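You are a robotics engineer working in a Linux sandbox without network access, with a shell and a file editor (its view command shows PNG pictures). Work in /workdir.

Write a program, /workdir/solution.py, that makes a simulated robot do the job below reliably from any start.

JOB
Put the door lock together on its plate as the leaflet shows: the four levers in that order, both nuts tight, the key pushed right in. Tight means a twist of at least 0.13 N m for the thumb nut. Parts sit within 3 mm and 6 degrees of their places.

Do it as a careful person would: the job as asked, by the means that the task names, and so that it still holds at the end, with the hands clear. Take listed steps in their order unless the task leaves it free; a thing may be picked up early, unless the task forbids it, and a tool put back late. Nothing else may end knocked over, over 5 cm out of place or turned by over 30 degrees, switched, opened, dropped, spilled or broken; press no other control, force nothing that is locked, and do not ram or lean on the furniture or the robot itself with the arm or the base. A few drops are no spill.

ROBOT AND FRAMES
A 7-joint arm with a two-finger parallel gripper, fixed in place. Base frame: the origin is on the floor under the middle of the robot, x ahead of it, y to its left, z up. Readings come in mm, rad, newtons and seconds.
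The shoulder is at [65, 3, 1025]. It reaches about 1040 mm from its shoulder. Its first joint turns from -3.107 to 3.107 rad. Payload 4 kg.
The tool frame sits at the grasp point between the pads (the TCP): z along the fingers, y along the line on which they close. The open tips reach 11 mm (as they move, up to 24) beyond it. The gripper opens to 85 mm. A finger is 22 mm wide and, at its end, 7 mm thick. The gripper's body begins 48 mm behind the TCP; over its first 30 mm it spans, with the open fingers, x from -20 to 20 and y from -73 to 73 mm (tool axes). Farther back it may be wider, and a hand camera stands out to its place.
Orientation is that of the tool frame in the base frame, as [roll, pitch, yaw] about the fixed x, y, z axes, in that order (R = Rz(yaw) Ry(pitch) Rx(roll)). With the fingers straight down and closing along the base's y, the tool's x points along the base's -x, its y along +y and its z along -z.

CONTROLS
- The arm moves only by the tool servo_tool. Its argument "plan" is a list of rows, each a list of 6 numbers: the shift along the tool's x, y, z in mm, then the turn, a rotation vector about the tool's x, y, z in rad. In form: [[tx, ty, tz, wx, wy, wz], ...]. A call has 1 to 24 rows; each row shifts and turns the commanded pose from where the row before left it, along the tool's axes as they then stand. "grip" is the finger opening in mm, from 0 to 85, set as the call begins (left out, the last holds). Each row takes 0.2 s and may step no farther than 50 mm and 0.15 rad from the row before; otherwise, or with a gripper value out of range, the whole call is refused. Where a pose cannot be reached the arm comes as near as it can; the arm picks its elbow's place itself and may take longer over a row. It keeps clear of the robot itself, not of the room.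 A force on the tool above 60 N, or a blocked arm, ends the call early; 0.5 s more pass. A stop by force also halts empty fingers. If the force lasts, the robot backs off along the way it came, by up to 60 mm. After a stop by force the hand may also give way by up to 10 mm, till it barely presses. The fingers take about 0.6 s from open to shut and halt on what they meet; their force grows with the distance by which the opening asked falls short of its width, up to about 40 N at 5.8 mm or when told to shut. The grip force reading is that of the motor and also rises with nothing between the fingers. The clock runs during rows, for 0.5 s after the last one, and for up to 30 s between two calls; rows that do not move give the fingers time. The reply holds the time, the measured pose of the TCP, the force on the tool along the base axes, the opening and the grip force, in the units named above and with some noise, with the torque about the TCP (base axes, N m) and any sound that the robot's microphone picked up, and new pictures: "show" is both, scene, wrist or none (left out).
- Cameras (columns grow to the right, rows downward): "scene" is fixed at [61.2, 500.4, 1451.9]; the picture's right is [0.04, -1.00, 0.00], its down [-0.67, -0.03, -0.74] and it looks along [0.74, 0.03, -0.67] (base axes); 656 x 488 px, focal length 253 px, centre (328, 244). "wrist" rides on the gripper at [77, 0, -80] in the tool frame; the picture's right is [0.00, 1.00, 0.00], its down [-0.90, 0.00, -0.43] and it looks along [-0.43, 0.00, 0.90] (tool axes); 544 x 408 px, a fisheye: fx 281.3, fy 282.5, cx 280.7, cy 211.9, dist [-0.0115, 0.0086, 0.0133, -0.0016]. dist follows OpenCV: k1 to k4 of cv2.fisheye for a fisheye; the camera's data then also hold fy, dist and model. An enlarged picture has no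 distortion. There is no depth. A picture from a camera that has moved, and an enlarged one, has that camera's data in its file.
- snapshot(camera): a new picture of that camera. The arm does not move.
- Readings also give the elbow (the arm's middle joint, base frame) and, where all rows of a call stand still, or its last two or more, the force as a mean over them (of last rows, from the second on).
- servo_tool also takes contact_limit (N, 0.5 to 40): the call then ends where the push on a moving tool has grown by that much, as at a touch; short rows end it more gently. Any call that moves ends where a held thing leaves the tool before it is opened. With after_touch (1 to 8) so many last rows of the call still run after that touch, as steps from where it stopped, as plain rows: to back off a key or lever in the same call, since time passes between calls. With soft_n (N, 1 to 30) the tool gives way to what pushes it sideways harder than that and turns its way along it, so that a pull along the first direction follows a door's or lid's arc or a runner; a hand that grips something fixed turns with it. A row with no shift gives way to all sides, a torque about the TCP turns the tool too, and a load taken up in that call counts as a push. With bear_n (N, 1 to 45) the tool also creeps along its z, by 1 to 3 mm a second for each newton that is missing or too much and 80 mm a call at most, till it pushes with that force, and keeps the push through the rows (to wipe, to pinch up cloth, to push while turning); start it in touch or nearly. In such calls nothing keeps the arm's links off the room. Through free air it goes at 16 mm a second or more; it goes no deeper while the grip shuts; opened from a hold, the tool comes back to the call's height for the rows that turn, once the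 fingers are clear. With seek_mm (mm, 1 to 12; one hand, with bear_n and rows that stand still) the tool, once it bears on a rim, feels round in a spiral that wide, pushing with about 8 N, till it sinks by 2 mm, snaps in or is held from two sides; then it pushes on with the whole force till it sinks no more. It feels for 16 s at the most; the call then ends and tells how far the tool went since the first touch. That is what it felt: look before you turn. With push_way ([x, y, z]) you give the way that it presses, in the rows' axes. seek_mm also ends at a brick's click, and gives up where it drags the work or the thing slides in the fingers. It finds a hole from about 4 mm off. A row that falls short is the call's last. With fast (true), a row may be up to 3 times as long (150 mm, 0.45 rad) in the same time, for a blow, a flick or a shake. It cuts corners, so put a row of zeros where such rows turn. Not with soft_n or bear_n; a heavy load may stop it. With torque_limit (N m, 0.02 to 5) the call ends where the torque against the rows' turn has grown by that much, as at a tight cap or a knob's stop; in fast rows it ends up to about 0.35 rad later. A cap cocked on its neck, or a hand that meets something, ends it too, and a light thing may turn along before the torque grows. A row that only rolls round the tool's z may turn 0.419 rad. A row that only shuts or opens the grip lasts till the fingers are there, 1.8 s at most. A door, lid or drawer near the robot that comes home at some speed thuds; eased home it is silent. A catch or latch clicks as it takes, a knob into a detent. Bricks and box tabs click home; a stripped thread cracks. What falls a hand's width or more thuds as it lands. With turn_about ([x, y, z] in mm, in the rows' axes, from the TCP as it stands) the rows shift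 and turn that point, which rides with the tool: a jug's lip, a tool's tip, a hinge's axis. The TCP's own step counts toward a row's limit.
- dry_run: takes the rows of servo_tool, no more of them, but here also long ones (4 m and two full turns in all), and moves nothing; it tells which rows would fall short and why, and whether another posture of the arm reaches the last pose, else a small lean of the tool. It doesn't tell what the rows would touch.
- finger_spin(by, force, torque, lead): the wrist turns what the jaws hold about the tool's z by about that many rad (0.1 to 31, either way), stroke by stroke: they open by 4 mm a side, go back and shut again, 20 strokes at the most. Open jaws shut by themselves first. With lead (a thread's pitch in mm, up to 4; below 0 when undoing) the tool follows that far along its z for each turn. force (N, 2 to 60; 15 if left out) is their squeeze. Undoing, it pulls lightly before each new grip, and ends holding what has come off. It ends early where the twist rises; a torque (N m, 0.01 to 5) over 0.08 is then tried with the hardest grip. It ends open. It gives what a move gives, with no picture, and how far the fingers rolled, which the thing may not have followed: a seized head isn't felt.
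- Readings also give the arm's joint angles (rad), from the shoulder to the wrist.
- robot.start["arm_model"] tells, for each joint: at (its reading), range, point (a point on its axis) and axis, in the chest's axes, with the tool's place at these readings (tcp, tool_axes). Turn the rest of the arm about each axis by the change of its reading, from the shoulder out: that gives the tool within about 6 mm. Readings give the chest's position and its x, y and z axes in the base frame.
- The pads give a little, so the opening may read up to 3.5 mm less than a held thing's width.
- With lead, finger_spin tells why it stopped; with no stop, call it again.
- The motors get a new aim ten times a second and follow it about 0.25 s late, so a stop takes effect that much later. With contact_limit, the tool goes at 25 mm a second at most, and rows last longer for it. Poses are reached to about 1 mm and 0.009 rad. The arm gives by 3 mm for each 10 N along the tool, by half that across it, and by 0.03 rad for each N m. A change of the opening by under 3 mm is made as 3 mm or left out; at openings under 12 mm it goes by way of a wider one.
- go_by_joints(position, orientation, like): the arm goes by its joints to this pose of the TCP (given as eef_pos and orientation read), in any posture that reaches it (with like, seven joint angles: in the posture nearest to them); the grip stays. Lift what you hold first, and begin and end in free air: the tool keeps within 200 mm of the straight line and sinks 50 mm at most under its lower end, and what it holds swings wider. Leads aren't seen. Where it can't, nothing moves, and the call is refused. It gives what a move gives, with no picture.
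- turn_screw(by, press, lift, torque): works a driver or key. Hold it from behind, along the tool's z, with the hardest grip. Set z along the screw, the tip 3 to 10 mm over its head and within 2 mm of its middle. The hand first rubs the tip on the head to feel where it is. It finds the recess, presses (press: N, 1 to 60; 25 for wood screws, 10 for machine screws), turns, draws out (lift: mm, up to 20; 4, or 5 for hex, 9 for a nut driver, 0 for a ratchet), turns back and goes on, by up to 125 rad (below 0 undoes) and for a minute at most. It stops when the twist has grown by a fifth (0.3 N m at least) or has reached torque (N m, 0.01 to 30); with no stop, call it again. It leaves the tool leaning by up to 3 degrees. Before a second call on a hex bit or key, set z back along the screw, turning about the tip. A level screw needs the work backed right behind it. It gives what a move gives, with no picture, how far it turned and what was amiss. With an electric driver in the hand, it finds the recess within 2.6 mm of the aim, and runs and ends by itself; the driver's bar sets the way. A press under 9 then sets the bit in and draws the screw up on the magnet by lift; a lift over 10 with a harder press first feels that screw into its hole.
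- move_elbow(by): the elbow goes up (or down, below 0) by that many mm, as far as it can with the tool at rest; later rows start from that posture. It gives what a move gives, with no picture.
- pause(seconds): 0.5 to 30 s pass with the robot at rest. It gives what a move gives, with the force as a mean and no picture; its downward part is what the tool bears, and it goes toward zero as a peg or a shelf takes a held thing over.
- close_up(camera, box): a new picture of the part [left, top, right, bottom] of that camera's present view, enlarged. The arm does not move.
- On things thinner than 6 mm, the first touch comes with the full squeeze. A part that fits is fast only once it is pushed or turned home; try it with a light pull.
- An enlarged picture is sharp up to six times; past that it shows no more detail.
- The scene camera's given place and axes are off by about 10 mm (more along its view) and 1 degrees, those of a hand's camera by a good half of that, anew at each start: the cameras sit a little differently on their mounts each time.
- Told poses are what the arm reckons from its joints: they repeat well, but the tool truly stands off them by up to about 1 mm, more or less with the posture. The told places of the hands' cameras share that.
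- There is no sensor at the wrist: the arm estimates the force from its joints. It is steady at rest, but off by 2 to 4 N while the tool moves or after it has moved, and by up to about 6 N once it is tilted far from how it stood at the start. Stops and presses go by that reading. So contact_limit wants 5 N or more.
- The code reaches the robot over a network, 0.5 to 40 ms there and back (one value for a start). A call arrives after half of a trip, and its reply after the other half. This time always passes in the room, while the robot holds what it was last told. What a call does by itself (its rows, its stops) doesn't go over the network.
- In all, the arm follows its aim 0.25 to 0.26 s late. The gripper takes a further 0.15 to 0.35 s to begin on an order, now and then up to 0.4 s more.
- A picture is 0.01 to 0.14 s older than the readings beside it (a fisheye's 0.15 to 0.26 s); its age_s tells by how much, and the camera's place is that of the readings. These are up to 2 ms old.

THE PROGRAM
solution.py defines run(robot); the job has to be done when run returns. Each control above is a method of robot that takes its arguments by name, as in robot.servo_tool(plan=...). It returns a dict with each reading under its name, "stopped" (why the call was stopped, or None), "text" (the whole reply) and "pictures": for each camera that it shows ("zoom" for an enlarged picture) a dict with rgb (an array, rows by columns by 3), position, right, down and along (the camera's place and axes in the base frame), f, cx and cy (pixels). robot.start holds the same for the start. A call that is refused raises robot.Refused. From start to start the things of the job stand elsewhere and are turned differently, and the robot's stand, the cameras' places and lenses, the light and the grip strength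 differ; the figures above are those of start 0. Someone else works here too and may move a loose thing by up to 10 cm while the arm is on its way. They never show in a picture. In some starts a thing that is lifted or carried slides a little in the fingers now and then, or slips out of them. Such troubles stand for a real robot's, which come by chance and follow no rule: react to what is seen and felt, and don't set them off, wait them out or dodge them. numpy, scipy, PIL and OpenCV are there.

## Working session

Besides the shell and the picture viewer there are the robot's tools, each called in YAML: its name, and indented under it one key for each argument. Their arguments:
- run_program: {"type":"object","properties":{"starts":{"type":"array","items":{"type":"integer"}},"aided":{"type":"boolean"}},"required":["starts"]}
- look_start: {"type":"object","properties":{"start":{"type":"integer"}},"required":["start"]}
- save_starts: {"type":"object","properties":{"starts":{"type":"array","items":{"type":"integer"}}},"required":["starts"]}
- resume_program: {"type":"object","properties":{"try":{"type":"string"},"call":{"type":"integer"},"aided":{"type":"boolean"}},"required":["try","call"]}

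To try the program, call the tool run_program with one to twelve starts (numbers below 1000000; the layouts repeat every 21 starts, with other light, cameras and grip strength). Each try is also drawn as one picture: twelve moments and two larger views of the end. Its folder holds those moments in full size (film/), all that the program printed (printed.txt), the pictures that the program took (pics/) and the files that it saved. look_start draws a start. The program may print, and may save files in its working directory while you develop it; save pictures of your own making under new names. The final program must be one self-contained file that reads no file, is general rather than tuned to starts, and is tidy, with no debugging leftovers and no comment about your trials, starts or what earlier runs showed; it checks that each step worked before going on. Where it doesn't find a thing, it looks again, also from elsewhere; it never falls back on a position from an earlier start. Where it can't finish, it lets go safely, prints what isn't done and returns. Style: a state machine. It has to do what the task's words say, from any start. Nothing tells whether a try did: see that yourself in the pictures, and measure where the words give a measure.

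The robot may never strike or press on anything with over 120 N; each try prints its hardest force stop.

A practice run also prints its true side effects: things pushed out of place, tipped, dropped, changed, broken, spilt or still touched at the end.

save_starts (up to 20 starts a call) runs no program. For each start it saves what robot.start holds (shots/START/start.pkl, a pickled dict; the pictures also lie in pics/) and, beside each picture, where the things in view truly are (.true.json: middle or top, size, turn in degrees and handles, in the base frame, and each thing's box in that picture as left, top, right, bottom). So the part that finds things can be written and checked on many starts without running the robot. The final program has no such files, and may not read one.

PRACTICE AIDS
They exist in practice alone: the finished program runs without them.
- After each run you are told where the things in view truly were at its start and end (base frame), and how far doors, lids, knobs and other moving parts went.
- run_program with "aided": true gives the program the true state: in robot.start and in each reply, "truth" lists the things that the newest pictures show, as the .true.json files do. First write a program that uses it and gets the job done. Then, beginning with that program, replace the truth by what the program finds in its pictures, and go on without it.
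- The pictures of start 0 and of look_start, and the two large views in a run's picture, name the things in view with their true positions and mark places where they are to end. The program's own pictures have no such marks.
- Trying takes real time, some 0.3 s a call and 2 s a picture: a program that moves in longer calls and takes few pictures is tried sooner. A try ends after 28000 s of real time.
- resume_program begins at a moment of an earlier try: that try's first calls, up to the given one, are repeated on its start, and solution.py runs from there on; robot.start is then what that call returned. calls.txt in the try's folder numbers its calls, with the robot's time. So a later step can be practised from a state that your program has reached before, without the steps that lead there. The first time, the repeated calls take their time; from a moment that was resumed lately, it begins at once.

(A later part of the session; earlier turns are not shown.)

```bash
cd /workdir && wc -l src/*.py && cat src/a_geometry.py src/b_models.py
```

```text
  182 src/a_geometry.py
  202 src/b_models.py
  305 src/c_vision.py
  160 src/d_parts.py
  146 src/e_arm.py
  175 src/f_bench.py
  505 src/g_job.py
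 1675 total
"""Assembles the lever door lock on its plate, as its leaflet shows.

The hand camera does the measuring.  The program finds the plate, calibrates the camera's mount on it and
then runs a state machine over the leaflet's steps: find the part, pick it up, measure it in the fingers,
line it up, put it in, check it.  Lengths are in mm and poses are 4 x 4 matrices in the base frame.
The lock's frame has its origin on top of the steel plate, x toward the bolt's head and y toward the pins.
"""
import collections
import contextlib
import enum
import itertools

import cv2
import numpy as np
from scipy.spatial.transform import Rotation

UP = np.array([0.0, 0.0, 1.0])


# ------------------------------------------------------------------------------------------ geometry

def shift(x=0.0, y=0.0, z=0.0):
    pose = np.eye(4)
    pose[:3, 3] = x, y, z
    return pose


def turn(axis, degrees):
    pose = np.eye(4)
    c, s = np.cos(np.radians(degrees)), np.sin(np.radians(degrees))
    i, j = {'x': (1, 2), 'y': (2, 0), 'z': (0, 1)}[axis]
    pose[i, i], pose[i, j], pose[j, i], pose[j, j] = c, -s, s, c
    return pose


def twist(steps):
    """Poses from rows of a shift and a rotation vector."""
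    steps = np.asarray(steps, float)
    poses = np.zeros(steps.shape[:-1] + (4, 4))
    poses[..., :3, :3] = Rotation.from_rotvec(steps[..., 3:]).as_matrix()
    poses[..., :3, 3] = steps[..., :3]
    poses[..., 3, 3] = 1
    return poses


def untwist(pose):
    return np.r_[pose[:3, 3], Rotation.from_matrix(pose[:3, :3]).as_rotvec()]


def inverse(pose):
    out = np.eye(4)
    out[:3, :3] = pose[:3, :3].T
    out[:3, 3] = -pose[:3, :3].T @ pose[:3, 3]
    return out


def carry(pose, points):
    return points @ np.swapaxes(pose[..., :3, :3], -1, -2) + (pose[:3, 3] if pose.ndim == 2 else pose[:, None, :3, 3])


def raised(pose, height):
    return shift(z=height) @ pose


def unit(vectors):
    return vectors / np.maximum(np.linalg.norm(vectors, axis=-1, keepdims=True), 1e-9)


def wrap(degrees):
    return (degrees + 180) % 360 - 180


def angle_between(a, b):
    return np.degrees(np.arccos(np.clip(unit(a) @ unit(b), -1, 1)))


def swing(a, b):
    """The shortest turn that takes direction a to direction b."""
    return twist(np.r_[0, 0, 0, unit(np.cross(a, b)) * np.radians(angle_between(a, b))])


def heading(pose):
    return np.degrees(np.arctan2(pose[1, 0], pose[0, 0]))


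DOWN = turn('x', 180)


def swivel(tool):
    """The heading that a tool would have if it were set upright."""
    return heading(swing(tool[:3, 2], -UP) @ tool)


def line(start, goal, step, way_round=0.0):
    """Tool poses on the straight way; of the turns that lead to the goal it makes the one nearest to way_round."""
    leans = [untwist(swing(-UP, pose[:3, 2])) for pose in (start, goal)]
    angle = way_round + wrap(swivel(goal) - swivel(start) - way_round)
    count = int(np.ceil(max(np.linalg.norm(goal[:3, 3] - start[:3, 3]) / step, 1,
                            (np.linalg.norm(leans[1] - leans[0]) + np.radians(abs(angle))) / 0.13)))
    return [shift(*(start[:3, 3] * (1 - t) + goal[:3, 3] * t)) @ twist(leans[0] * (1 - t) + leans[1] * t)
            @ turn('z', swivel(start) + angle * t) @ DOWN for t in np.arange(1, count + 1) / count]


class Boxes:
    """A set of oriented boxes."""

    def __init__(self, centres=(), halves=(), axes=()):
        self.centres = np.reshape(centres, (-1, 3)).astype(float)
        self.halves = np.reshape(halves, (-1, 3)).astype(float)
        self.axes = np.reshape(axes, (-1, 3, 3)).astype(float)

    @staticmethod
    def of(*spans):
        """From rows of x from, x to, y from, y to, z from, z to."""
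        spans = np.reshape(spans, (-1, 3, 2))
        return Boxes(spans.mean(2), np.abs(np.diff(spans, axis=2)) / 2, [np.eye(3)] * len(spans))

    @staticmethod
    def post(x, y, radius, bottom, top):
        """An upright cylinder, as an octagon."""
        slab = Boxes.of((-radius, radius, -0.41 * radius, 0.41 * radius, bottom, top))
        return sum((slab.at(shift(x, y) @ turn('z', a)) for a in (0, 45, 90, 135)), Boxes())

    def __add__(self, other):
        return Boxes(np.r_[self.centres, other.centres], np.r_[self.halves, other.halves], np.r_[self.axes, other.axes])

    def at(self, pose):
        return Boxes(carry(pose, self.centres), self.halves, pose[:3, :3] @ self.axes)

    def part(self, which):
        return Boxes(self.centres[which], self.halves[which], self.axes[which])

    def grown(self, by):
        return Boxes(self.centres, np.maximum(self.halves + by, 0.01), self.axes)

    def corners(self):
        signs = np.array(list(itertools.product((-1, 1), repeat=3)))
        return (self.centres[:, None] + (signs * self.halves[:, None]) @ self.axes.swapaxes(1, 2)).reshape(-1, 3)

    def gap(self, other, enough=25.0):
        """A lower bound of the distance to the other boxes; below zero where they overlap."""
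        if not len(self.centres) or not len(other.centres):
            return enough
        offset = np.einsum('ijk,jkl->ijl', self.centres[:, None] - other.centres, other.axes)
        rough = np.linalg.norm(np.maximum(np.abs(offset) - other.halves, 0), axis=2)
        i, j = np.nonzero(rough - np.linalg.norm(self.halves, axis=1)[:, None] < enough)
        if not len(i):
            return enough
        mine, theirs = self.axes[i].swapaxes(1, 2), other.axes[j].swapaxes(1, 2)
        ways = unit(np.concatenate([mine, theirs, np.cross(mine[:, :, None], theirs[:, None]).reshape(-1, 9, 3)], 1))
        gaps = (np.abs(ways @ (self.centres[i] - other.centres[j])[..., None])
                - np.abs(ways @ self.axes[i]) @ self.halves[i][..., None]
                - np.abs(ways @ other.axes[j]) @ other.halves[j][..., None])[..., 0]
        gaps[np.linalg.norm(ways, axis=2) < 0.5] = -np.inf
        return min(enough, gaps.max(1).min())

    @property
    def tops(self):
        return self.centres[:, 2] + (np.abs(self.axes[:, 2]) * self.halves).sum(1)

    def floors(self, points):
        """The top of the highest level box under each point."""
        offset = np.einsum('ijk,jkl->ijl', points[:, None] - self.centres, self.axes)
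        under = (np.abs(offset[..., :2]) < self.halves[:, :2]).all(2) & (self.tops < points[:, 2:] + 1)
        return np.where(under, self.tops, -1e6).max(1)

    def hide(self, eye, points):
        """Which points lie behind a box, seen from the eye."""
        rays = points - eye
        if not len(rays):
            return np.zeros(0, bool)
        middle, toward = rays.mean(0), self.centres - eye
        share = np.clip(toward @ middle / (middle @ middle), 0, 1)
        near = self.part(np.linalg.norm(toward - share[:, None] * middle, axis=1)
                         < np.linalg.norm(self.halves, axis=1) + np.linalg.norm(rays - middle, axis=1).max())
        start, way = (eye - near.centres)[:, None] @ near.axes, rays @ near.axes
        way[np.abs(way) < 1e-9] = 1e-9
        middles, spans = (-start / way).T, np.abs(near.halves[:, None] / way).T
        enter, leave = (middles - spans).max(0), (middles + spans).min(0)
        return ((enter < leave) & (enter < 1) & (leave > 0)).any(1)


# -------------------------------------------------------------------------------- shapes of the things

def arc(x, y, radius, start=0, stop=360):
    angles = np.radians(np.linspace(start, stop, max(3, int(abs(stop - start) / 15)) + 1))
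    return np.c_[x + radius * np.cos(angles), y + radius * np.sin(angles)]


def circle(x, y, radius):
    return arc(x, y, radius)[:-1]


def slot(left, right, radius):
    return np.r_[arc(right, 0, radius, -90, 90), arc(left, 0, radius, 90, 270)]


def rounded(left, right, half, radius):
    x, y = (right - radius, left + radius), half - radius
    return np.r_[arc(x[0], y, radius, 0, 90), arc(x[1], y, radius, 90, 180),
                 arc(x[1], -y, radius, 180, 270), arc(x[0], -y, radius, 270, 360)]


def along(outline, spacing):
    """Evenly spaced points of a closed outline, and its direction at each."""
    outline = np.asarray(outline, float)
    sides = np.roll(outline, -1, 0) - outline
    ends = np.r_[0, np.cumsum(np.linalg.norm(sides, axis=1))]
    count = max(12, int(ends[-1] / spacing))
    places = (np.arange(count) + 0.5) * ends[-1] / count
    i = np.searchsorted(ends, places) - 1
    return outline[i] + unit(sides[i]) * (places - ends[i])[:, None], unit(sides[i])


class Shape:
    """The edges of a thing, for finding its pose in pictures; boxes enclose it, and solid ones hide its far edges."""

    def __init__(self, boxes, solid=None):
        self.boxes, self.solid = boxes, boxes if solid is None else solid
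        self.points, self.tangents, self.faces, self.sides = (np.zeros((0, 3)) for _ in range(4))
        self.heights, self.bores, self.rods = np.zeros(0), np.zeros(0), []

    def rim(self, outline, z, other_z, hole=False, spacing=1.5, pose=np.eye(4), keep=None):
        """The edge at height z of a wall that follows a counter-clockwise outline and ends at other_z."""
        flat, way = along(outline, spacing)
        if keep:
            flat, way = flat[keep(*flat.T)], way[keep(*flat.T)]
        count, rotation = len(flat), pose[:3, :3].T
        side = np.c_[way[:, 1], -way[:, 0], np.zeros(count)] * (-1 if hole else 1)
        self.points = np.r_[self.points, carry(pose, np.c_[flat, np.full(count, z)])]
        self.tangents = np.r_[self.tangents, np.c_[way, np.zeros(count)] @ rotation]
        self.faces = np.r_[self.faces, np.tile(UP * np.sign(z - other_z), (count, 1)) @ rotation]
        self.sides = np.r_[self.sides, side @ rotation]
        self.heights = np.r_[self.heights, np.full(count, abs(z - other_z))]
        self.bores = np.r_[self.bores, np.full(count, np.ptp(flat, axis=0).min() if hole else 1e6)]
        return self

    def wall(self, outline, bottom, top, **options):
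        return self.rim(outline, top, bottom, **options).rim(outline, bottom, top, **options)

    def rod(self, x, y, radius, bottom, top, spacing=1.5):
        """An upright cylinder, whose outline depends on where it is seen from."""
        self.rods.append((np.array([x, y]), radius, np.arange(bottom + spacing / 2, top, spacing)))
        return self

    def edges(self, eye):
        """Points, directions and outward normals of the edges that show from the eye, and which are outlines."""
        view = unit(eye - self.points)
        face, side = (view * self.faces).sum(1), (view * self.sides).sum(1)
        through = (side > 0) & (self.heights * (1 - face ** 2) < self.bores * side * -face)
        outline = np.where(face > 0, side * self.heights < 0.1, through & (side * self.heights >= 0.1))
        crease = (face > 0.1) & (side * self.heights > 0.9)
        shown = outline | crease
        outward = np.where((face > 0)[:, None], self.sides, self.faces)
        out = [(self.points[shown], self.tangents[shown], outward[shown], outline[shown])]
        for centre, radius, heights in self.rods:
            toward = eye[:2] - centre
            if np.linalg.norm(toward) < max(2 * radius, 0.2 * abs(eye[2] - heights.mean())):
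                continue
            middle, spread = np.arctan2(toward[1], toward[0]), np.arccos(radius / np.linalg.norm(toward))
            for angle in (middle - spread, middle + spread):
                normals = np.tile([np.cos(angle), np.sin(angle), 0], (len(heights), 1))
                points = np.c_[centre + radius * normals[:, :2], heights]
                out.append((points, np.tile(UP, (len(heights), 1)), normals, np.ones(len(heights), bool)))
        return [np.concatenate(column) for column in zip(*out)]


BENCH = -23.0
BENCH_TOP = ((-261, 450), (-224, 131))
PINS = ((-34.0, 12.5, 3.0, 1.8), (14.0, 12.5, 2.5, 1.25))
STUDS = ((-44.0, -14.0), (44.0, -14.0))
BUSH = (0.0, -12.0)
PIN_TOP, STUD_TOP = 20.7, 34.3
KEY_BLOCK = (265.0, -85.0, -20.0)
BOW = shift(z=55)


def plate_shape():
    boxes = Boxes.of((-88, 88, -50.5, 50.5, BENCH, -2.5), (-70, 58, -34, 34, -2.5, 0)) + Boxes.post(*BUSH, 6.2, 0, 5.3)
    shape = Shape(boxes).wall([(-69.9, -33.7), (57.8, -33.7), (57.8, 33.7), (-69.9, 33.7)], -2.5, 0, spacing=2.5)
    shape.rim(circle(*BUSH, 6.15), 5.3, 0).rim(circle(*BUSH, 3.8), 5.3, 0, hole=True)
    for x, y, radius, tip, top in [pin + (PIN_TOP,) for pin in PINS] + [stud + (3, 1.95, STUD_TOP) for stud in STUDS]:
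        shape.rim(circle(x, y, tip), top, top - 30).rod(x, y, radius, 2, top - 3, 3)
        shape.boxes = shape.solid = shape.boxes + Boxes.of((x - radius, x + radius, y - radius, y + radius, 0, top))
    for x, y in itertools.product((-80, 80), (-42, 42)):
        shape.rim(circle(x, y, 3), -1.9, -2.5)
    return shape


def lever_outlines(belly, gate):
    outer = [(-10, 4), (-10, -4), (-5, -10.5), (20, -10.5), (28, -10.5 - belly), (40, -10.5 - belly), (48, -10.5),
             (65, -10.5), (65, 10.5), (-5, 10.5)]
    return [np.array(outer), circle(0, 0, 3.7), slot(gate, gate + 10, 3.5)]


def lever_shape(belly, gate):
    outer, hole, gate = lever_outlines(belly, gate)
    shape = Shape(Boxes.of((-5, 65, -10.5, 10.5, 0, 3), (-10, -5, -6, 6, 0, 3), (25, 43, -10.5 - belly, -10.5, 0, 3)), Boxes())
    return shape.wall(outer, 0, 3).wall(hole, 0, 3, hole=True, spacing=1).wall(gate, 0, 3, hole=True, spacing=1)


def bolt_shape():
    boxes = Boxes.of((-12.8, 72, -10.4, 10.4, 0, 4), (72, 108.4, -10.4, 10.4, 0, 13))
    shape, outer = Shape(boxes, boxes.part([1])), rounded(-12.8, 108.4, 10.3, 1.5)
    shape.rim(outer, 0, 4).rim(outer, 3.9, 0, keep=lambda x, y: x < 71).rim(rounded(72.3, 107.8, 10.1, 1.5), 12.6, 4)
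    for outline in (slot(-3, 3, 3.7), slot(45, 51, 3.3)):
        shape.wall(outline, 0, 3.9, hole=True, spacing=1)
    return shape


def cover_shape():
    shape = Shape(Boxes.of((-57, 57, -29, 29, 0, 25)))
    shape.rim(rounded(-57, 57, 29, 3), 25, 0, spacing=2.5)
    shape.rim(rounded(-57, 57, 29, 1), 0, 25, spacing=2.5, keep=lambda x, y: (x < 55) | (y < 0))
    keyhole = np.r_[arc(*BUSH, 4.2, -57, 237), arc(0, -20.7, 2.3, 180, 360)]
    for outline in [circle(*stud, 3.6) for stud in STUDS] + [keyhole]:
        shape.rim(outline, 25, 24.9, hole=True, spacing=0.7)
    for trim in (-0.45, 0.45):
        shape.rim(rounded(-54 - trim, 54 + trim, 26 + trim, 3 + trim), 25.3, 25.25, spacing=4)
    return shape


def sleeve_shape():
    shape = Shape(Boxes.post(0, 0, 7, 0, 22)).wall(circle(0, 0, 6.9), 0, 22, spacing=1).rod(0, 0, 6.9, 0, 22, 1)
    return shape.wall(circle(0, 0, 3.4), 0, 22, hole=True, spacing=0.7)


def nut_shape():
    body = Boxes.post(0, 0, 9.55, 0, 13.5)
    shape = Shape(body + Boxes.of((-3, 3, -3, 3, 13.5, 16)), body)
    shape.rim(circle(0, 0, 3.2), 0, 0.05, hole=True, spacing=0.6).rim(circle(0, 0, 8.7), 0, 0.05, spacing=1.5)
    return shape.rim(circle(0, 0, 9.55), 1, 2, spacing=1).rim(circle(0, 0, 9.55), 13.1, 1, spacing=1).rod(0, 0, 9.45, 1, 13.1, 1)


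def key_shape():
    bow, side, end = BOW @ turn('x', 90), turn('z', 90) @ turn('x', 90), turn('x', 90)
    boxes = Boxes.of((-13, 13, -1.7, 1.7, 48, 62), (-9, 9, -1.7, 1.7, 43, 67), (-3.3, 3.3, -3.3, 3.3, 0, 43), (-1.5, 1.5, -10, 0, 7, 17.5))
    solid = Boxes.of((-9, 9, -2.2, 2.2, 44, 53), (-2, 2, -10.4, 0, 6.6, 17.9)) + Boxes.post(0, 0, 5.3, 39.5, 43.5) + Boxes.post(0, 0, 3.7, 1, 40)
    shape = Shape(boxes, solid).wall(rounded(-13, 13, 12, 10), -1.6, 1.6, pose=bow, spacing=1, keep=lambda x, y: y > -11.5)
    shape.wall(circle(0, 3, 4.2), -1.6, 1.6, pose=bow, hole=True, spacing=1)
    shape.wall([(-9.9, 7), (-3.4, 7), (-3.4, 17.5), (-9.9, 17.5)], -1.5, 1.5, pose=side, spacing=0.7, keep=lambda x, y: abs(x + 6.7) < 3.1)
    shape.rim([(-1.5, 7), (1.5, 7), (1.5, 17.5), (-1.5, 17.5)], 9.9, 3.4, pose=end, spacing=0.5)
    return shape.wall(circle(0, 0, 5), 40, 43, spacing=1).rim(circle(0, 0, 2.2), 0, 5, spacing=0.7).rod(0, 0, 3.35, 2, 39, 1)


def furniture():
    """What stands round the plate, in the lock's frame: bench, sill, leaflets, racks, key block and dresser."""
    rails = [(x - 4, x + 4, -139, 90, BENCH, BENCH + 8) for x in (-205, -155)]
    rails += [(x - 4, x + 4, -149, -108, BENCH, BENCH + 8) for x in (-33, 39)]
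    floors = [(-209, -151, -139, 90, BENCH, BENCH + 1.5), (-37, 43, -149, -108, BENCH, BENCH + 1.5)]
    fixed = [(-900, 1200, -228, 140, BENCH - 40, BENCH - 0.7), (-280, 1200, 134, 400, BENCH, 87), (-280, 1200, 118, 400, 68, 87)]
    others = [(243, 287, -108, -64, BENCH, BENCH + 30), (325, 700, -79, 79, BENCH, BENCH + 90)]
    leaflets = Boxes.of((-220, 900, 0, 60, 0, 330)).at(shift(0, 122, 87) @ turn('x', -24))
    return Boxes.of(*rails, *floors, *fixed, *others) + leaflets


def finger_reach(opening):
    """How far the fingertips stand beyond the TCP."""
    return np.sqrt(57.1 ** 2 - (opening / 2 - 6.2) ** 2) - 33.1


def fingers(opening, least=None):
    """The fingers at this opening, or all the room that they sweep down to the least opening."""
    least = opening if least is None else least
    inner, outer, tip, root = least / 2, opening / 2, finger_reach(least), finger_reach(opening)
    one = Boxes.of((-11, 11, inner, outer + 7, root - 38, tip), (-8, 8, outer + 7, outer + 13, root - 42, tip - 7),
                   (-19.5, 19.5, inner, outer + 31, root - 58, tip - 39),
                   (-20, 20, 6 + inner / 2, 54 + outer / 2, -62, root - 58), (-20, 20, 0, 66 + outer / 4, -97, -62))
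    return one + one.at(turn('z', 180))


def padded_hand(opening, least, sideways, ahead=0.0):
    """The hand with some air round it: a little at the fingertips and more farther back."""
    both = fingers(opening, least)
    return (both.part([0, 1, 5, 6]).grown((sideways, sideways, ahead)) + both.part([2, 3, 4, 7, 8, 9]).grown(3)
            + WRIST.grown(4 + 2 * sideways))


WRIST = (Boxes.of((-19, 19, -25, 25, -65, -51), (-57, -30, -18, 18, -125, -87), (38, 101, -13, 13, -128, -86),
                  (38, 82, -50, 50, -177, -142), (-48, 48, -60, 60, -360, -255)) + Boxes.post(0, 0, 39, -260, -103))
SHUT_HAND = padded_hand(0, 0, 0.5, -1.5)
PLATE = plate_shape()
```

```bash
cd /workdir && cat src/c_vision.py src/d_parts.py
```

```text
# -------------------------------------------------------------------------------------------- seeing

class Picture:
    """A picture of the hand camera, with the tool's pose and the fingers' opening at that moment."""

    def __init__(self, data, tool, opening, mount):
        self.data, self.tool, self.opening, self.mount = data, tool, opening, mount
        self.rgb = np.ascontiguousarray(data['rgb'])
        self.size = np.array(self.rgb.shape[1::-1])
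        self.image = cv2.GaussianBlur(np.sqrt(self.rgb.astype(np.float32) * 255), (0, 0), 0.8)
        self.hand = (fingers(opening).grown(0.8) + WRIST.part(slice(0, 1))).at(tool)

    @property
    def camera(self):
        return self.tool @ self.mount

    def project(self, points, camera=None):
        """Pixels of points in the base frame."""
        camera = self.camera if camera is None else camera
        local = (points - camera[:3, 3]) @ camera[:3, :3]
        data = self.data
        if data.get('model') == 'fisheye':
            radius = np.maximum(np.hypot(local[..., 0], local[..., 1]), 1e-9)
            angle = np.minimum(np.arctan2(radius, local[..., 2]), 1.6)
            scale = angle * np.polyval(np.r_[np.array(data['dist'])[::-1], 1], angle ** 2) / radius
        else:
            scale = 1 / np.maximum(local[..., 2], 1.0)
        return local[..., :2] * scale[..., None] * (data['f'], data.get('fy', data['f'])) + (data['cx'], data['cy'])

    def inside(self, pixels, border=3):
        within = ((pixels > border) & (pixels < self.size - 1 - border)).all(-1)
        if self.data.get('model') == 'fisheye':
            within &= np.linalg.norm(pixels - (self.data['cx'], self.data['cy']), axis=-1) < 1.05 * self.data['f']
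        return within

    def shows(self, points, blockers=Boxes()):
        return self.inside(self.project(points)) & ~(self.hand + blockers).hide(self.camera[:3, 3], points)

    def pixels_per_mm(self, point):
        return self.data['f'] / np.linalg.norm(point - self.camera[:3, 3])

    def edges_of(self, shape, pose, blockers):
        """The shape's edges that should show here, in the shape's own frame."""
        eye = carry(inverse(pose), self.camera[:3, 3])
        points, tangents, outward, outline = shape.edges(eye)
        shown = self.shows(carry(pose, points), blockers) & ~shape.solid.grown(-0.7).hide(eye, points + 0.5 * outward)
        return points[shown], tangents[shown], outward[shown], outline[shown]

    def normals(self, points, tangents):
        pixels = self.project(points)
        way = unit(self.project(points + 0.1 * tangents) - pixels)
        return pixels, np.stack([-way[..., 1], way[..., 0]], -1)

    def nearest_edges(self, pixels, normals, span):
        """How far along each normal the clearest edge lies, and whether there is one."""
        steps = np.arange(-span - 1, span + 1.01, 0.5)
        profile = sample(self.image, pixels[:, None] + steps[:, None] * normals[:, None])
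        slope = np.linalg.norm(profile[:, 2:] - profile[:, :-2], axis=2)
        peaks = (slope[:, 1:-1] >= slope[:, :-2]) & (slope[:, 1:-1] >= slope[:, 2:])
        best = (peaks * np.sqrt(slope[:, 1:-1]) * (1 - 0.6 * (steps[2:-2] / (span + 1)) ** 2)).argmax(1)
        rows = np.arange(len(pixels))
        before, peak, after = (slope[rows, best + k] for k in range(3))
        offset = steps[best + 2] + 0.25 * np.clip((before - after) / np.minimum(before - 2 * peak + after, -1e-6), -2, 2)
        return offset, peaks[rows, best] & (peak > 3.0)

    def tint_of(self, shape, pose, blockers):
        """The colour that shows just inside the shape's outline."""
        points, _, outward, outline = self.edges_of(shape, pose, blockers)
        pixels = self.project(carry(pose, points[outline] - 1.3 * outward[outline]))
        return np.median(tint(sample(self.rgb, pixels[None])[0]), 0) if outline.any() else np.full(3, np.inf)

    def edge_maps(self, zoom):
        """How clearly an edge across each of eight directions shows near each pixel of a smaller copy."""
        image = cv2.resize(self.image, None, fx=zoom, fy=zoom, interpolation=cv2.INTER_AREA)
        dx, dy = cv2.Sobel(image, -1, 1, 0, scale=0.125), cv2.Sobel(image, -1, 0, 1, scale=0.125)
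        xx, xy, yy = (dx * dx).sum(2), (dx * dy).sum(2), (dy * dy).sum(2)
        maps = []
        for angle in np.arange(8) * np.pi / 8:
            c, s = np.cos(angle), np.sin(angle)
            power = np.maximum(c * c * xx + 2 * c * s * xy + s * s * yy, 0).astype(np.float32)
            clear = power / (power + 16) * (power / (xx + yy + 1e-6)) ** 3
            maps.append(cv2.GaussianBlur(cv2.dilate(clear, np.ones((2, 2), np.uint8)), (0, 0), 0.8))
        return np.array(maps)

    def search(self, shape, poses, radius, blockers=Boxes()):
        """Slides each pose over its level plane to where the picture's edges suit it best; gives (score, pose) for each."""
        zoom = min(1.0, 1.3 / self.pixels_per_mm(poses[0][:3, 3]))
        reach = int(np.ceil(radius * 1.3))
        maps = np.pad(self.edge_maps(zoom), ((0, 0), (reach, reach + 1), (reach, reach + 1)))
        windows = np.lib.stride_tricks.sliding_window_view(maps, (2 * reach + 1,) * 2, axis=(1, 2))
        found = []
        for pose in poses:
            points, tangents, _, outline = self.edges_of(shape, pose, blockers)
            if outline.sum() < 12:
                found.append((0.0, pose))
                continue
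            pixels, normals = self.normals(carry(pose, points[outline]), tangents[outline] @ pose[:3, :3].T)
            way = np.round(np.arctan2(normals[:, 1], normals[:, 0]) * 8 / np.pi).astype(int) % 8
            columns, rows = np.round((pixels + 0.5) * zoom).astype(int).T
            scores = windows[way, rows, columns].mean(0)
            best = np.array(np.unravel_index(scores.argmax(), scores.shape))[::-1] - reach
            middle = carry(pose, points.mean(0))
            slopes = (self.project(middle + np.eye(3)[:2]) - self.project(middle)) * zoom
            found.append((float(scores.max()), shift(*np.linalg.solve(slopes.T, best)) @ pose))
        return found


def best_of(scored):
    return max(scored, key=lambda item: item[0])


def sample(image, pixels):
    pixels = pixels.astype(np.float32)
    return cv2.remap(image, pixels[..., 0], pixels[..., 1], cv2.INTER_LINEAR, borderMode=cv2.BORDER_REPLICATE)


def fit_edges(shape, pictures, poses_at, prior, spans, blockers=Boxes(), start=None):
    """Moves a shape until its edges lie on those of the pictures.

    poses_at(x) gives the shape's pose for each picture and the camera's mount, for unknowns x that are expected
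    within prior of zero.  Returns x and the share of the shape's outline that was found in place, with a little
    more for its inner edges.
    """
    x, share = np.zeros(len(prior)) if start is None else start, 0.0
    for span in spans:
        poses, mount = poses_at(x)
        matches, weight, outlines = [], [], []
        for index, (picture, pose) in enumerate(zip(pictures, poses)):
            picture.mount = mount
            points, tangents, _, outline = picture.edges_of(shape, pose, blockers)
            if len(points):
                scale = picture.pixels_per_mm(pose[:3, 3])
                pixels, normals = picture.normals(carry(pose, points), tangents @ pose[:3, :3].T)
                offset, found = picture.nearest_edges(pixels, normals, max(1.5, span * scale))
                matches.append((index, points, pixels + offset[:, None] * normals, normals / scale))
                weight.extend(found * np.where(outline, 1.0, 0.5))
                outlines.extend(outline)
        if sum(outlines) < 20:
            return x, 0.0

        def misses(x):
            poses, mount = poses_at(x)
            return np.concatenate([((pictures[i].project(carry(poses[i], points), pictures[i].tool @ mount) - targets)
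                                    * normals).sum(1) for i, points, targets, normals in matches])

        weight, miss, step = np.array(weight), misses(x), np.zeros(len(x))
        slopes = np.stack([(misses(x + nudge) - miss) / 1e-3 for nudge in np.diag(prior * 1e-3)], 1)
        for _ in range(6):
            trust = weight / (1 + ((miss + slopes @ step) / max(0.12, span / 4)) ** 2) / 0.6 ** 2
            step = -np.linalg.solve(slopes.T @ (slopes * trust[:, None]) + np.eye(len(x)),
                                    slopes.T @ (miss * trust) + x / prior)
        x = x + step * prior
        placed, outlines = (np.abs(miss + slopes @ step) < max(0.3, span / 2)) & (weight > 0), np.array(outlines)
        share = placed[outlines].mean() + 0.15 * placed[~outlines].sum() / max((~outlines).sum(), 15)
    return x, share


def fit_pose(shape, pictures, pose, prior, spans=(2.5, 2.0, 1.5, 1.0, 0.6, 0.5), blockers=Boxes(), pivot=None, start=None):
    """The shape's pose near the given one, and how well it fits.

    prior holds the expected errors in mm and degrees, in the pivot's axes or else in the shape's own.  As the arm's
    told pose is a little off in each posture, every further picture may be shifted slightly against the first.
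    """
    mount, pivot = pictures[0].mount, pose @ shift(*shape.points.mean(0)) if pivot is None else pivot
    prior = np.r_[prior[:3], np.radians(prior[3:]), np.full(3 * len(pictures) - 3, 0.4)]

    def poses_at(x):
        first = pivot @ twist(x[:6]) @ inverse(pivot) @ pose
        return [first] + [shift(*offset) @ first for offset in x[6:].reshape(-1, 3)], mount

    x, share = fit_edges(shape, pictures, poses_at, prior, spans, blockers, start)
    return poses_at(x)[0][0], share


def fit_held(shape, picture, pose, pinch, blockers):
    """The pose of a part that may have sunk in the fingers or swung about the pinch, as (share, pose)."""
    def doubt(slide):
        return np.abs(slide) @ (0.03, 0.02, 0.01, 0, 0.2, 0)

    slides = [np.r_[0, aside, sink, 0, np.radians(angle), 0] for aside, sink, angle in
              itertools.product((0, 3, -3), (0, 3, -3, 6, 9, 12), (0, 5, -5, 10, -10, 16, -16, 23, -23, 31, -31, 40, -40))]
    best = 0.0, pose
    for slide in sorted(slides, key=doubt):
        if best[0] > 1.08 - doubt(slide):
            break
        fit, share = fit_pose(shape, [picture], pose, (2.5, 1, 5, 1, 15, 1), blockers=blockers, pivot=pinch, start=slide)
        best = best_of([best, (share - doubt(untwist(inverse(pinch) @ fit @ inverse(pose) @ pinch)), fit)])
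    return best


class TopView:
    """A picture laid flat on a level plane: frame is the plane's pose, area its x and y ranges."""

    def __init__(self, picture, frame, area, scale, blockers=Boxes()):
        self.frame, self.area, self.scale, self.eye = frame, area, scale, picture.camera[:3, 3]
        x, y = np.meshgrid(np.arange(area[0], area[1], 1 / scale), np.arange(area[2], area[3], 1 / scale))
        points = carry(frame, np.stack([x, y, 0 * x], -1))
        self.rgb = sample(picture.rgb, picture.project(points)).astype(np.float32)
        sparse = points[::4, ::4]
        shown = picture.shows(sparse.reshape(-1, 3), blockers + picture.hand.grown(1.5)).reshape(sparse.shape[:2])
        self.valid = np.repeat(np.repeat(shown, 4, 0), 4, 1)[:x.shape[0], :x.shape[1]].astype(np.float32)

    def stamp(self, outlines, degrees, size, grow=0.0):
        """A mask of the first outline less the others, turned about its origin."""
        masks = []
        for outline in outlines:
            points = np.asarray(outline) @ turn('z', degrees)[:2, :2].T * self.scale + size
            masks.append(cv2.fillPoly(np.zeros((2 * size + 1,) * 2, np.uint8), [np.round(points * 16).astype(np.int32)], 1, shift=4))
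        mask = masks[0] * (sum(masks[1:]) == 0)
        disc = cv2.getStructuringElement(cv2.MORPH_ELLIPSE, (2 * int(round(abs(grow) * self.scale)) + 1,) * 2)
        return (cv2.dilate if grow > 0 else cv2.erode)(mask.astype(np.uint8), disc).astype(np.float32)

    def mean_under(self, values, mask):
        """The mean of the values under the mask at each place, and the share of the mask that is in view."""
        seen = cv2.filter2D(self.valid, -1, mask, borderType=cv2.BORDER_CONSTANT)
        total = cv2.filter2D(values * self.valid, -1, mask, borderType=cv2.BORDER_CONSTANT)
        return total / np.maximum(seen, 1), seen / mask.sum()

    def peaks(self, scores, angles, least, apart, most):
        """The best places of a score map, as (score, pose)."""
        found, scores = [], scores.copy()
        while len(found) < most and scores.max() > least:
            row, column = np.unravel_index(scores.argmax(), scores.shape)
            place = shift(self.area[0] + column / self.scale, self.area[2] + row / self.scale)
            found.append((float(scores[row, column]), self.frame @ place @ turn('z', angles[row, column])))
            cv2.circle(scores, (int(column), int(row)), int(apart * self.scale), -1, -1)
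        return found


def plate_candidates(picture, height):
    """Places where a grey rectangle of the plate's size lies within a wooden frame, the likeliest first."""
    view = TopView(picture, shift(z=height), (-500, 950, -950, 950), 0.4)
    grey = np.clip(np.log((view.rgb[..., 2] + 4) / (view.rgb[..., 0] + 4)), -1, 0.4)
    steel, board = [rounded(-64, 64, 34, 1)], [rounded(-82, 82, 50, 1), rounded(-67, 67, 37, 1)]
    scores, angles = np.full(grey.shape, -1, np.float32), np.zeros(grey.shape)
    for degrees in range(0, 180, 6):
        score, seen = 0, 1
        for sign, mask in ((1, view.stamp(steel, degrees, 42, -3)), (-1, view.stamp(board, degrees, 42))):
            mean, share = view.mean_under(grey, mask)
            score = score + sign * mean - np.sqrt(np.maximum(view.mean_under(grey ** 2, mask)[0] - mean ** 2, 0))
            seen = np.minimum(seen, share)
        better = (score > scores) & (seen > 0.6)
        scores[better], angles[better] = score[better], degrees
    return view.peaks(scores, angles, 0.15, 80, 3)


def tint(rgb):
    """Red against green, blue against green, and brightness, as logarithms."""
    red, green, blue = np.moveaxis(np.log(rgb + 4.0), -1, 0)
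    return np.stack([red - green, blue - green, green], -1)


def part_candidates(picture, lock, kinds):
    """Places that have a kind's colour, against the bench's wood, in the kind's outline: (score, kind, pose)."""
    level, eye = 12, carry(inverse(lock), picture.camera[:3, 3])
    bench = eye[:2, None] + (np.array(BENCH_TOP) - eye[:2, None]) * (1 - level / (eye[2] - BENCH))
    view = TopView(picture, raised(lock, BENCH + level), bench.ravel(), 0.5)
    if not view.valid.any():
        return []
    tints = tint(view.rgb)
    tints -= np.median(tints[view.valid > 0], 0)
    found = []
    for kind in kinds:
        likeness = (view.valid / (1 + (((tints - kind.tint) / kind.spread) ** 2).sum(2) ** 2)).astype(np.float32)
        scores, angles = np.zeros(likeness.shape, np.float32), np.zeros(likeness.shape)
        size = int((np.abs(kind.outline).max() + 22) * view.scale)
        for degrees in [0] if kind.is_round else range(0, 180, 10):
            inner = view.stamp([kind.outline], degrees, size, -2)
            outer = view.stamp([kind.outline], degrees, size, 14) - view.stamp([kind.outline], degrees, size, 6)
            score = cv2.filter2D(likeness, -1, inner / inner.sum() - outer / outer.sum(), borderType=cv2.BORDER_CONSTANT)
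            angles[score > scores] = degrees
            scores = np.maximum(score, scores)
        peaks = view.peaks(scores, angles, 0.25, np.abs(kind.outline).max() + 10, 8 if kind.is_round else 3)
        found += [(score, kind, pose) for score, pose in peaks]
    return found


def locate(kind, pictures, guesses, radius, blockers, prior=(3, 3, 3, 12, 8, 4)):
    """The pose near one of the guesses that suits the pictures best, as (share, pose).

    Of two poses that fit equally well it takes the one that accounts for more edges, and rather the upright one.
    """
    blockers = blockers.part(np.linalg.norm(blockers.centres - guesses[0][:3, 3], axis=1) < 250)
    searches = [picture.search(kind.shape, guesses, radius, blockers) for picture in pictures]
    fits, tried = [], []
    for found in sorted(zip(*searches), key=lambda found: -sum(score for score, _ in found)):
        pose = found[0][1]
        if any(np.linalg.norm(untwist(inverse(other) @ pose)[3:]) < 0.14 for other in tried):
            continue
        tried.append(pose)
        middle = carry(pose, kind.middle)
        normal, target = 1e-3 * np.eye(3), 1e-3 * middle
        for picture, (_, seen) in zip(pictures, found):
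            ray = unit(carry(seen, kind.middle) - picture.camera[:3, 3])
            across = np.eye(3) - np.outer(ray, ray)
            normal, target = normal + across, target + across @ picture.camera[:3, 3]
        pose = shift(*(np.linalg.solve(normal, target) - middle)) @ pose
        pose, share = fit_pose(kind.shape, pictures, pose, prior, blockers=blockers)
        count = sum(picture.edges_of(kind.shape, pose, blockers)[3].sum() for picture in pictures)
        fits.append((share + 0.35 * np.log(count + 1) + 0.02 * pose[2, 2], share, pose))
        if len(tried) > max(5, np.sqrt(len(guesses)) / 2.5):
            break
    return best_of(fits)[1:]


# ----------------------------------------------------------------------------------------- the parts

Grasp = collections.namedtuple('Grasp', 'cost pose width')
Step = collections.namedtuple('Step', 'name kind seat hover lifts')
TILTS = (0, 10, -10, 20, -20, 30, -30, 40, -40, 45, -45, 50, -50, 57, -57)
EVERY_WAY = sorted(range(-180, 180, 15), key=abs)
UPRIGHT, LYING, FLIPPED = np.eye(4), turn('y', 90), turn('y', 180)


def facing(x, y, z, yaws, roll=0):
    """Frames at a point of a part whose y axes are lines that the fingers may close along."""
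    return [shift(x, y, z) @ turn('x', roll) @ turn('z', yaw) for yaw in yaws]


def pinches(cost, frames, width, face, lowest, tilts=TILTS, offsets=(0,), quarters=(0, 2)):
    """Grasps whose pads close on the origin of a frame, in the part's frame; the more they cover, the less they cost.

    face holds half the length and half the height of what the part offers to a pad, quarters the sides of that
    face that may be uppermost, and lowest the heights over its lower edge that the fingertips may reach down to.
    """
    across, back = np.meshgrid(np.arange(-10.75, 11, 0.5), np.arange(0.25, 36, 0.5))
    pad = np.c_[across.ravel(), np.zeros(across.size), finger_reach(width) - back.ravel()]
    sure = (np.abs(across.ravel()) < 10) & (back.ravel() > 0.5)
    grasps = []
    for quarter, tilt in itertools.product(quarters, tilts):
        x, _, z = carry(turn('y', tilt) @ DOWN, pad).T
        length, height = face[::(-1) ** quarter]
        for (rank, low), offset in itertools.product(enumerate(lowest), offsets):
            rise = low + 0.3 - height - z.min()
            level = np.abs(z + rise) < height
            aside = offset - x[level].sum() / max(level.sum(), 1)
            area = (level & sure & (np.abs(x + aside) < length)).sum() / 4
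            pose = turn('y', 90 * quarter) @ shift(aside, 0, rise) @ turn('y', tilt) @ DOWN
            grasps += [Grasp(cost + abs(tilt) / 10 + rank / 2 + abs(offset) / 6 + 50 / area, frame @ pose, width)
                       for frame in frames if area > 3]
    return grasps


class Kind:
    """A sort of part: how it looks, how it may lie and how it may be taken.

    tint is its colour against the bench's, within spread, and outline its rough shape from above.  rests holds
    the turns in which it may be put down, the best first, each with the lean from which it falls back into it.
    leans holds the turns in which it lies about as long as it has not fallen.
    """

    def __init__(self, name, shape, tint, spread, outline, grasps, rests, leans=(UPRIGHT,), is_round=False):
        self.name, self.shape, self.tint, self.spread, self.outline = name, shape, tint, spread, outline
        self.grasps = sorted(grasps, key=lambda grasp: grasp.cost)
        self.rests, self.leans, self.is_round = rests, leans, is_round
        corners = shape.boxes.corners()
        self.middle, self.size = (corners.min(0) + corners.max(0)) / 2, np.ptp(corners, axis=0)
        self.is_flat = self.size[0] > 2 * self.size[2]

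    def laid(self, rotation, place):
        """The pose in which the part, turned like this, has its lowest point level with the place and its middle over it."""
        pose = shift(*place) @ rotation @ shift(*-self.middle)
        return raised(pose, place[2] - self.shape.boxes.at(pose).corners()[:, 2].min())

    def guesses(self, place, yaw):
        """Poses in which the part may lie on this place, pointing about this way."""
        yaws = [yaw] if self.is_round else yaw + np.add.outer((0, 180), (0, -5, 5, -10, 10)).ravel()
        return [self.laid(turn('z', angle) @ lean, place) for lean in self.leans for angle in yaws]

    def tumbles(self, place):
        """Poses in which the part may have come to lie on this place after a fall."""
        pitches = (0, 15, -15, 30, -30) + (() if self.is_flat else (50, -50, 70, -70, 90, -90))
        rolls = (0,) if self.is_round else sorted((0, 15, -15, 180, *range(30, 180, 30), *range(-30, -180, -30)), key=abs)
        return [self.laid(turn('z', yaw) @ turn('y', pitch) @ turn('x', roll) @ (UPRIGHT if self.is_flat else LYING), place)
                for pitch in pitches for roll in rolls
                for yaw in np.arange(0, 360, 360 / np.ceil(0.65 * max(*self.size, 30) * np.cos(np.radians(pitch))))]


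class Thing:
    """A part and where it is."""

    def __init__(self, kind, pose, share=1.0, fallen=False):
        self.kind, self.pose, self.share, self.fallen = kind, pose, share, fallen

    @property
    def boxes(self):
        return self.kind.shape.boxes.at(self.pose)

    @property
    def middle(self):
        return carry(self.pose, self.kind.middle)


def lever(name, belly, gate, tint, spread):
    grasps = pinches(3, facing(27.5, 0, 1.5, (90, -90)), 75, (4, 1.5), (-4, -2.8, -1.7, -0.6, -0.1), range(-55, 56, 5),
                     (0, 2, -2, 4, -4), range(4))
    for cost, place in ((0, 34), (1, 29), (1, 39), (2, 24), (2, 44), (3, 8), (4, 3), (3, 59), (4, 62)):
        bulge = belly * (20 < place < 48)
        grasps += pinches(cost, facing(place, -bulge / 2, 1.5, (0, 180)), 21 + bulge, (8, 1.5), (-2, -1.2, -0.5, 0.3))
    for place in (30, 15, 45, 0, 58):
        grasps += pinches(3, facing(place, 0, 1.5, (0, 180), 90), 3, (8, 10), (8, 14), quarters=range(4))
    leans = [turn(*lean) for lean in (('x', 0), ('x', 27), ('x', -27), ('y', 10), ('y', -10))]
    return Kind(name, lever_shape(belly, gate), tint, spread, rounded(-37, 37, 11, 3), grasps, ((UPRIGHT, 75), (FLIPPED, 45)), leans)


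def bolt():
    grasps = pinches(2, facing(90, 0, 9, (90, -90)), 36, (10, 4), (0, 2), TILTS[:7], (0, 6, -6), (0, 1, 3))
    for (cost, place, top), (extra, yaw) in itertools.product(((0, 64, 4), (0.5, 72, 13), (1, 84, 13), (1.5, 98, 13), (3, 45, 4)),
                                                              ((0, 180), (1.5, 0))):
        grasps += pinches(cost + extra, facing(place, 0, top / 2, [yaw]), 20.8, (10, top / 2), (0.7, -0.5) if top == 4 else (1.5, 4))
    for place, top in ((90, 13), (55, 4), (25, 4)):
        grasps += pinches(3, facing(place, 0, top / 2, (0, 180), 90), top, (10, 10), (6, 12))
    return Kind('bolt', bolt_shape(), (-0.14, 0.34, 0.25), (0.15, 0.16, 0.8), rounded(-60, 60, 10.5, 1), grasps,
                ((UPRIGHT, 75), (FLIPPED, 30)))


def cover():
    grasps = [grasp for x in (0, 15, -15, 30, -30)
              for grasp in pinches(abs(x) / 12, facing(x, 0, 12.5, (0, 180)), 58, (20, 12.5), (6, 13))]
    grasps += pinches(3, facing(0, 0, 12.5, (0, 180), 90), 25, (40, 29), (40,))
    return Kind('cover', cover_shape(), (-0.72, 0.1, -0.65), (0.25, 0.25, 0.7), rounded(-57, 57, 29, 3), grasps,
                ((UPRIGHT, 60), (FLIPPED, 30)))


def sleeve():
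    frames = facing(0, 0, 11, EVERY_WAY)
    grasps = pinches(0, frames, 14, (3, 11), (7, 3, 12), quarters=[0])
    grasps += pinches(0, frames, 14, (3, 11), (-3.5, -1.5), quarters=(1, 3))
    return Kind('sleeve', sleeve_shape(), (0.04, -0.5, -0.1), (0.09, 0.28, 1.2), circle(0, 0, 8), grasps,
                ((UPRIGHT, 8), (LYING, 30), (inverse(LYING), 30)), is_round=True)


def nut():
    frames = facing(0, 0, 6.75, EVERY_WAY)
    grasps = pinches(0, frames, 19, (3, 6.75), (2.5, 5)) + pinches(0, frames, 19, (3, 6.75), (-4.5, -2), quarters=(1, 3))
    return Kind('nut', nut_shape(), (0.03, -0.4, 0.15), (0.09, 0.22, 1.0), circle(0, 0, 10), grasps,
                ((UPRIGHT, 22), (LYING, 22), (inverse(LYING), 22)), is_round=True)


def key():
    grasps = pinches(0, facing(0, 0, 55, (0, 180)), 3.4, (10, 12), (3,), TILTS[:7], quarters=range(4))
    grasps += pinches(3, facing(0, 0, 54, (90, -90)), 26, (1.7, 4), (-4, -8), quarters=(0, 2))
    grasps += pinches(1, facing(0, 0, 54, (90, -90)), 26, (1.7, 4), (-2.4, -1.6, -0.8), quarters=(1, 3))
    for place, quarters in ((28, (1, 3)), (22, (1, 3)), (9, [2])):
        grasps += pinches(4, facing(0, 0, place, EVERY_WAY), 6.6, (1.5, 6), (-4, -3, -2), quarters=quarters)
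    return Kind('key', key_shape(), (-0.14, 0.34, 0.2), (0.15, 0.2, 0.9), circle(0, 0, 8), grasps,
                ((turn('x', -90), 70), (turn('x', 90), 45)))


BOLT, COVER, SLEEVE, NUT, KEY = bolt(), cover(), sleeve(), nut(), key()
LEVERS = (lever('brass lever', 2, 45.1, (0.03, -0.4, 0.05), (0.08, 0.17, 0.7)),
          lever('blued lever', 5, 45.7, (-0.52, 0.85, -0.45), (0.25, 0.3, 0.9)),
          lever('copper lever', 4, 46.3, (0.48, -0.4, -0.5), (0.17, 0.25, 0.8)),
          lever('black lever', 3, 46.9, (-0.15, 0.35, -1.0), (0.15, 0.2, 0.5)))
KINDS = (BOLT, COVER) + LEVERS + (NUT, SLEEVE, KEY)
SIDES = ('left', 'right')
STEPS = ([Step('bolt', BOLT, shift(*PINS[0][:2]), 27, (0.5, 7))]
         + [Step(kind.name, kind, shift(*PINS[0][:2], height), 27 - height, (1, 16.5 - height))
            for height, kind in zip((4, 7, 10, 13), LEVERS)]
         + [Step(side + ' sleeve', SLEEVE, shift(*stud), 41, (1, 8)) for side, stud in zip(SIDES, STUDS)]
         + [Step('cover', COVER, shift(), 41, (0.3, 3))]
         + [Step(side + ' nut', NUT, shift(*stud, 25), 16, (3, 4)) for side, stud in zip(SIDES, STUDS)]
         + [Step('key', KEY, shift(*BUSH, 1.5), 31, (2, 3))])
```

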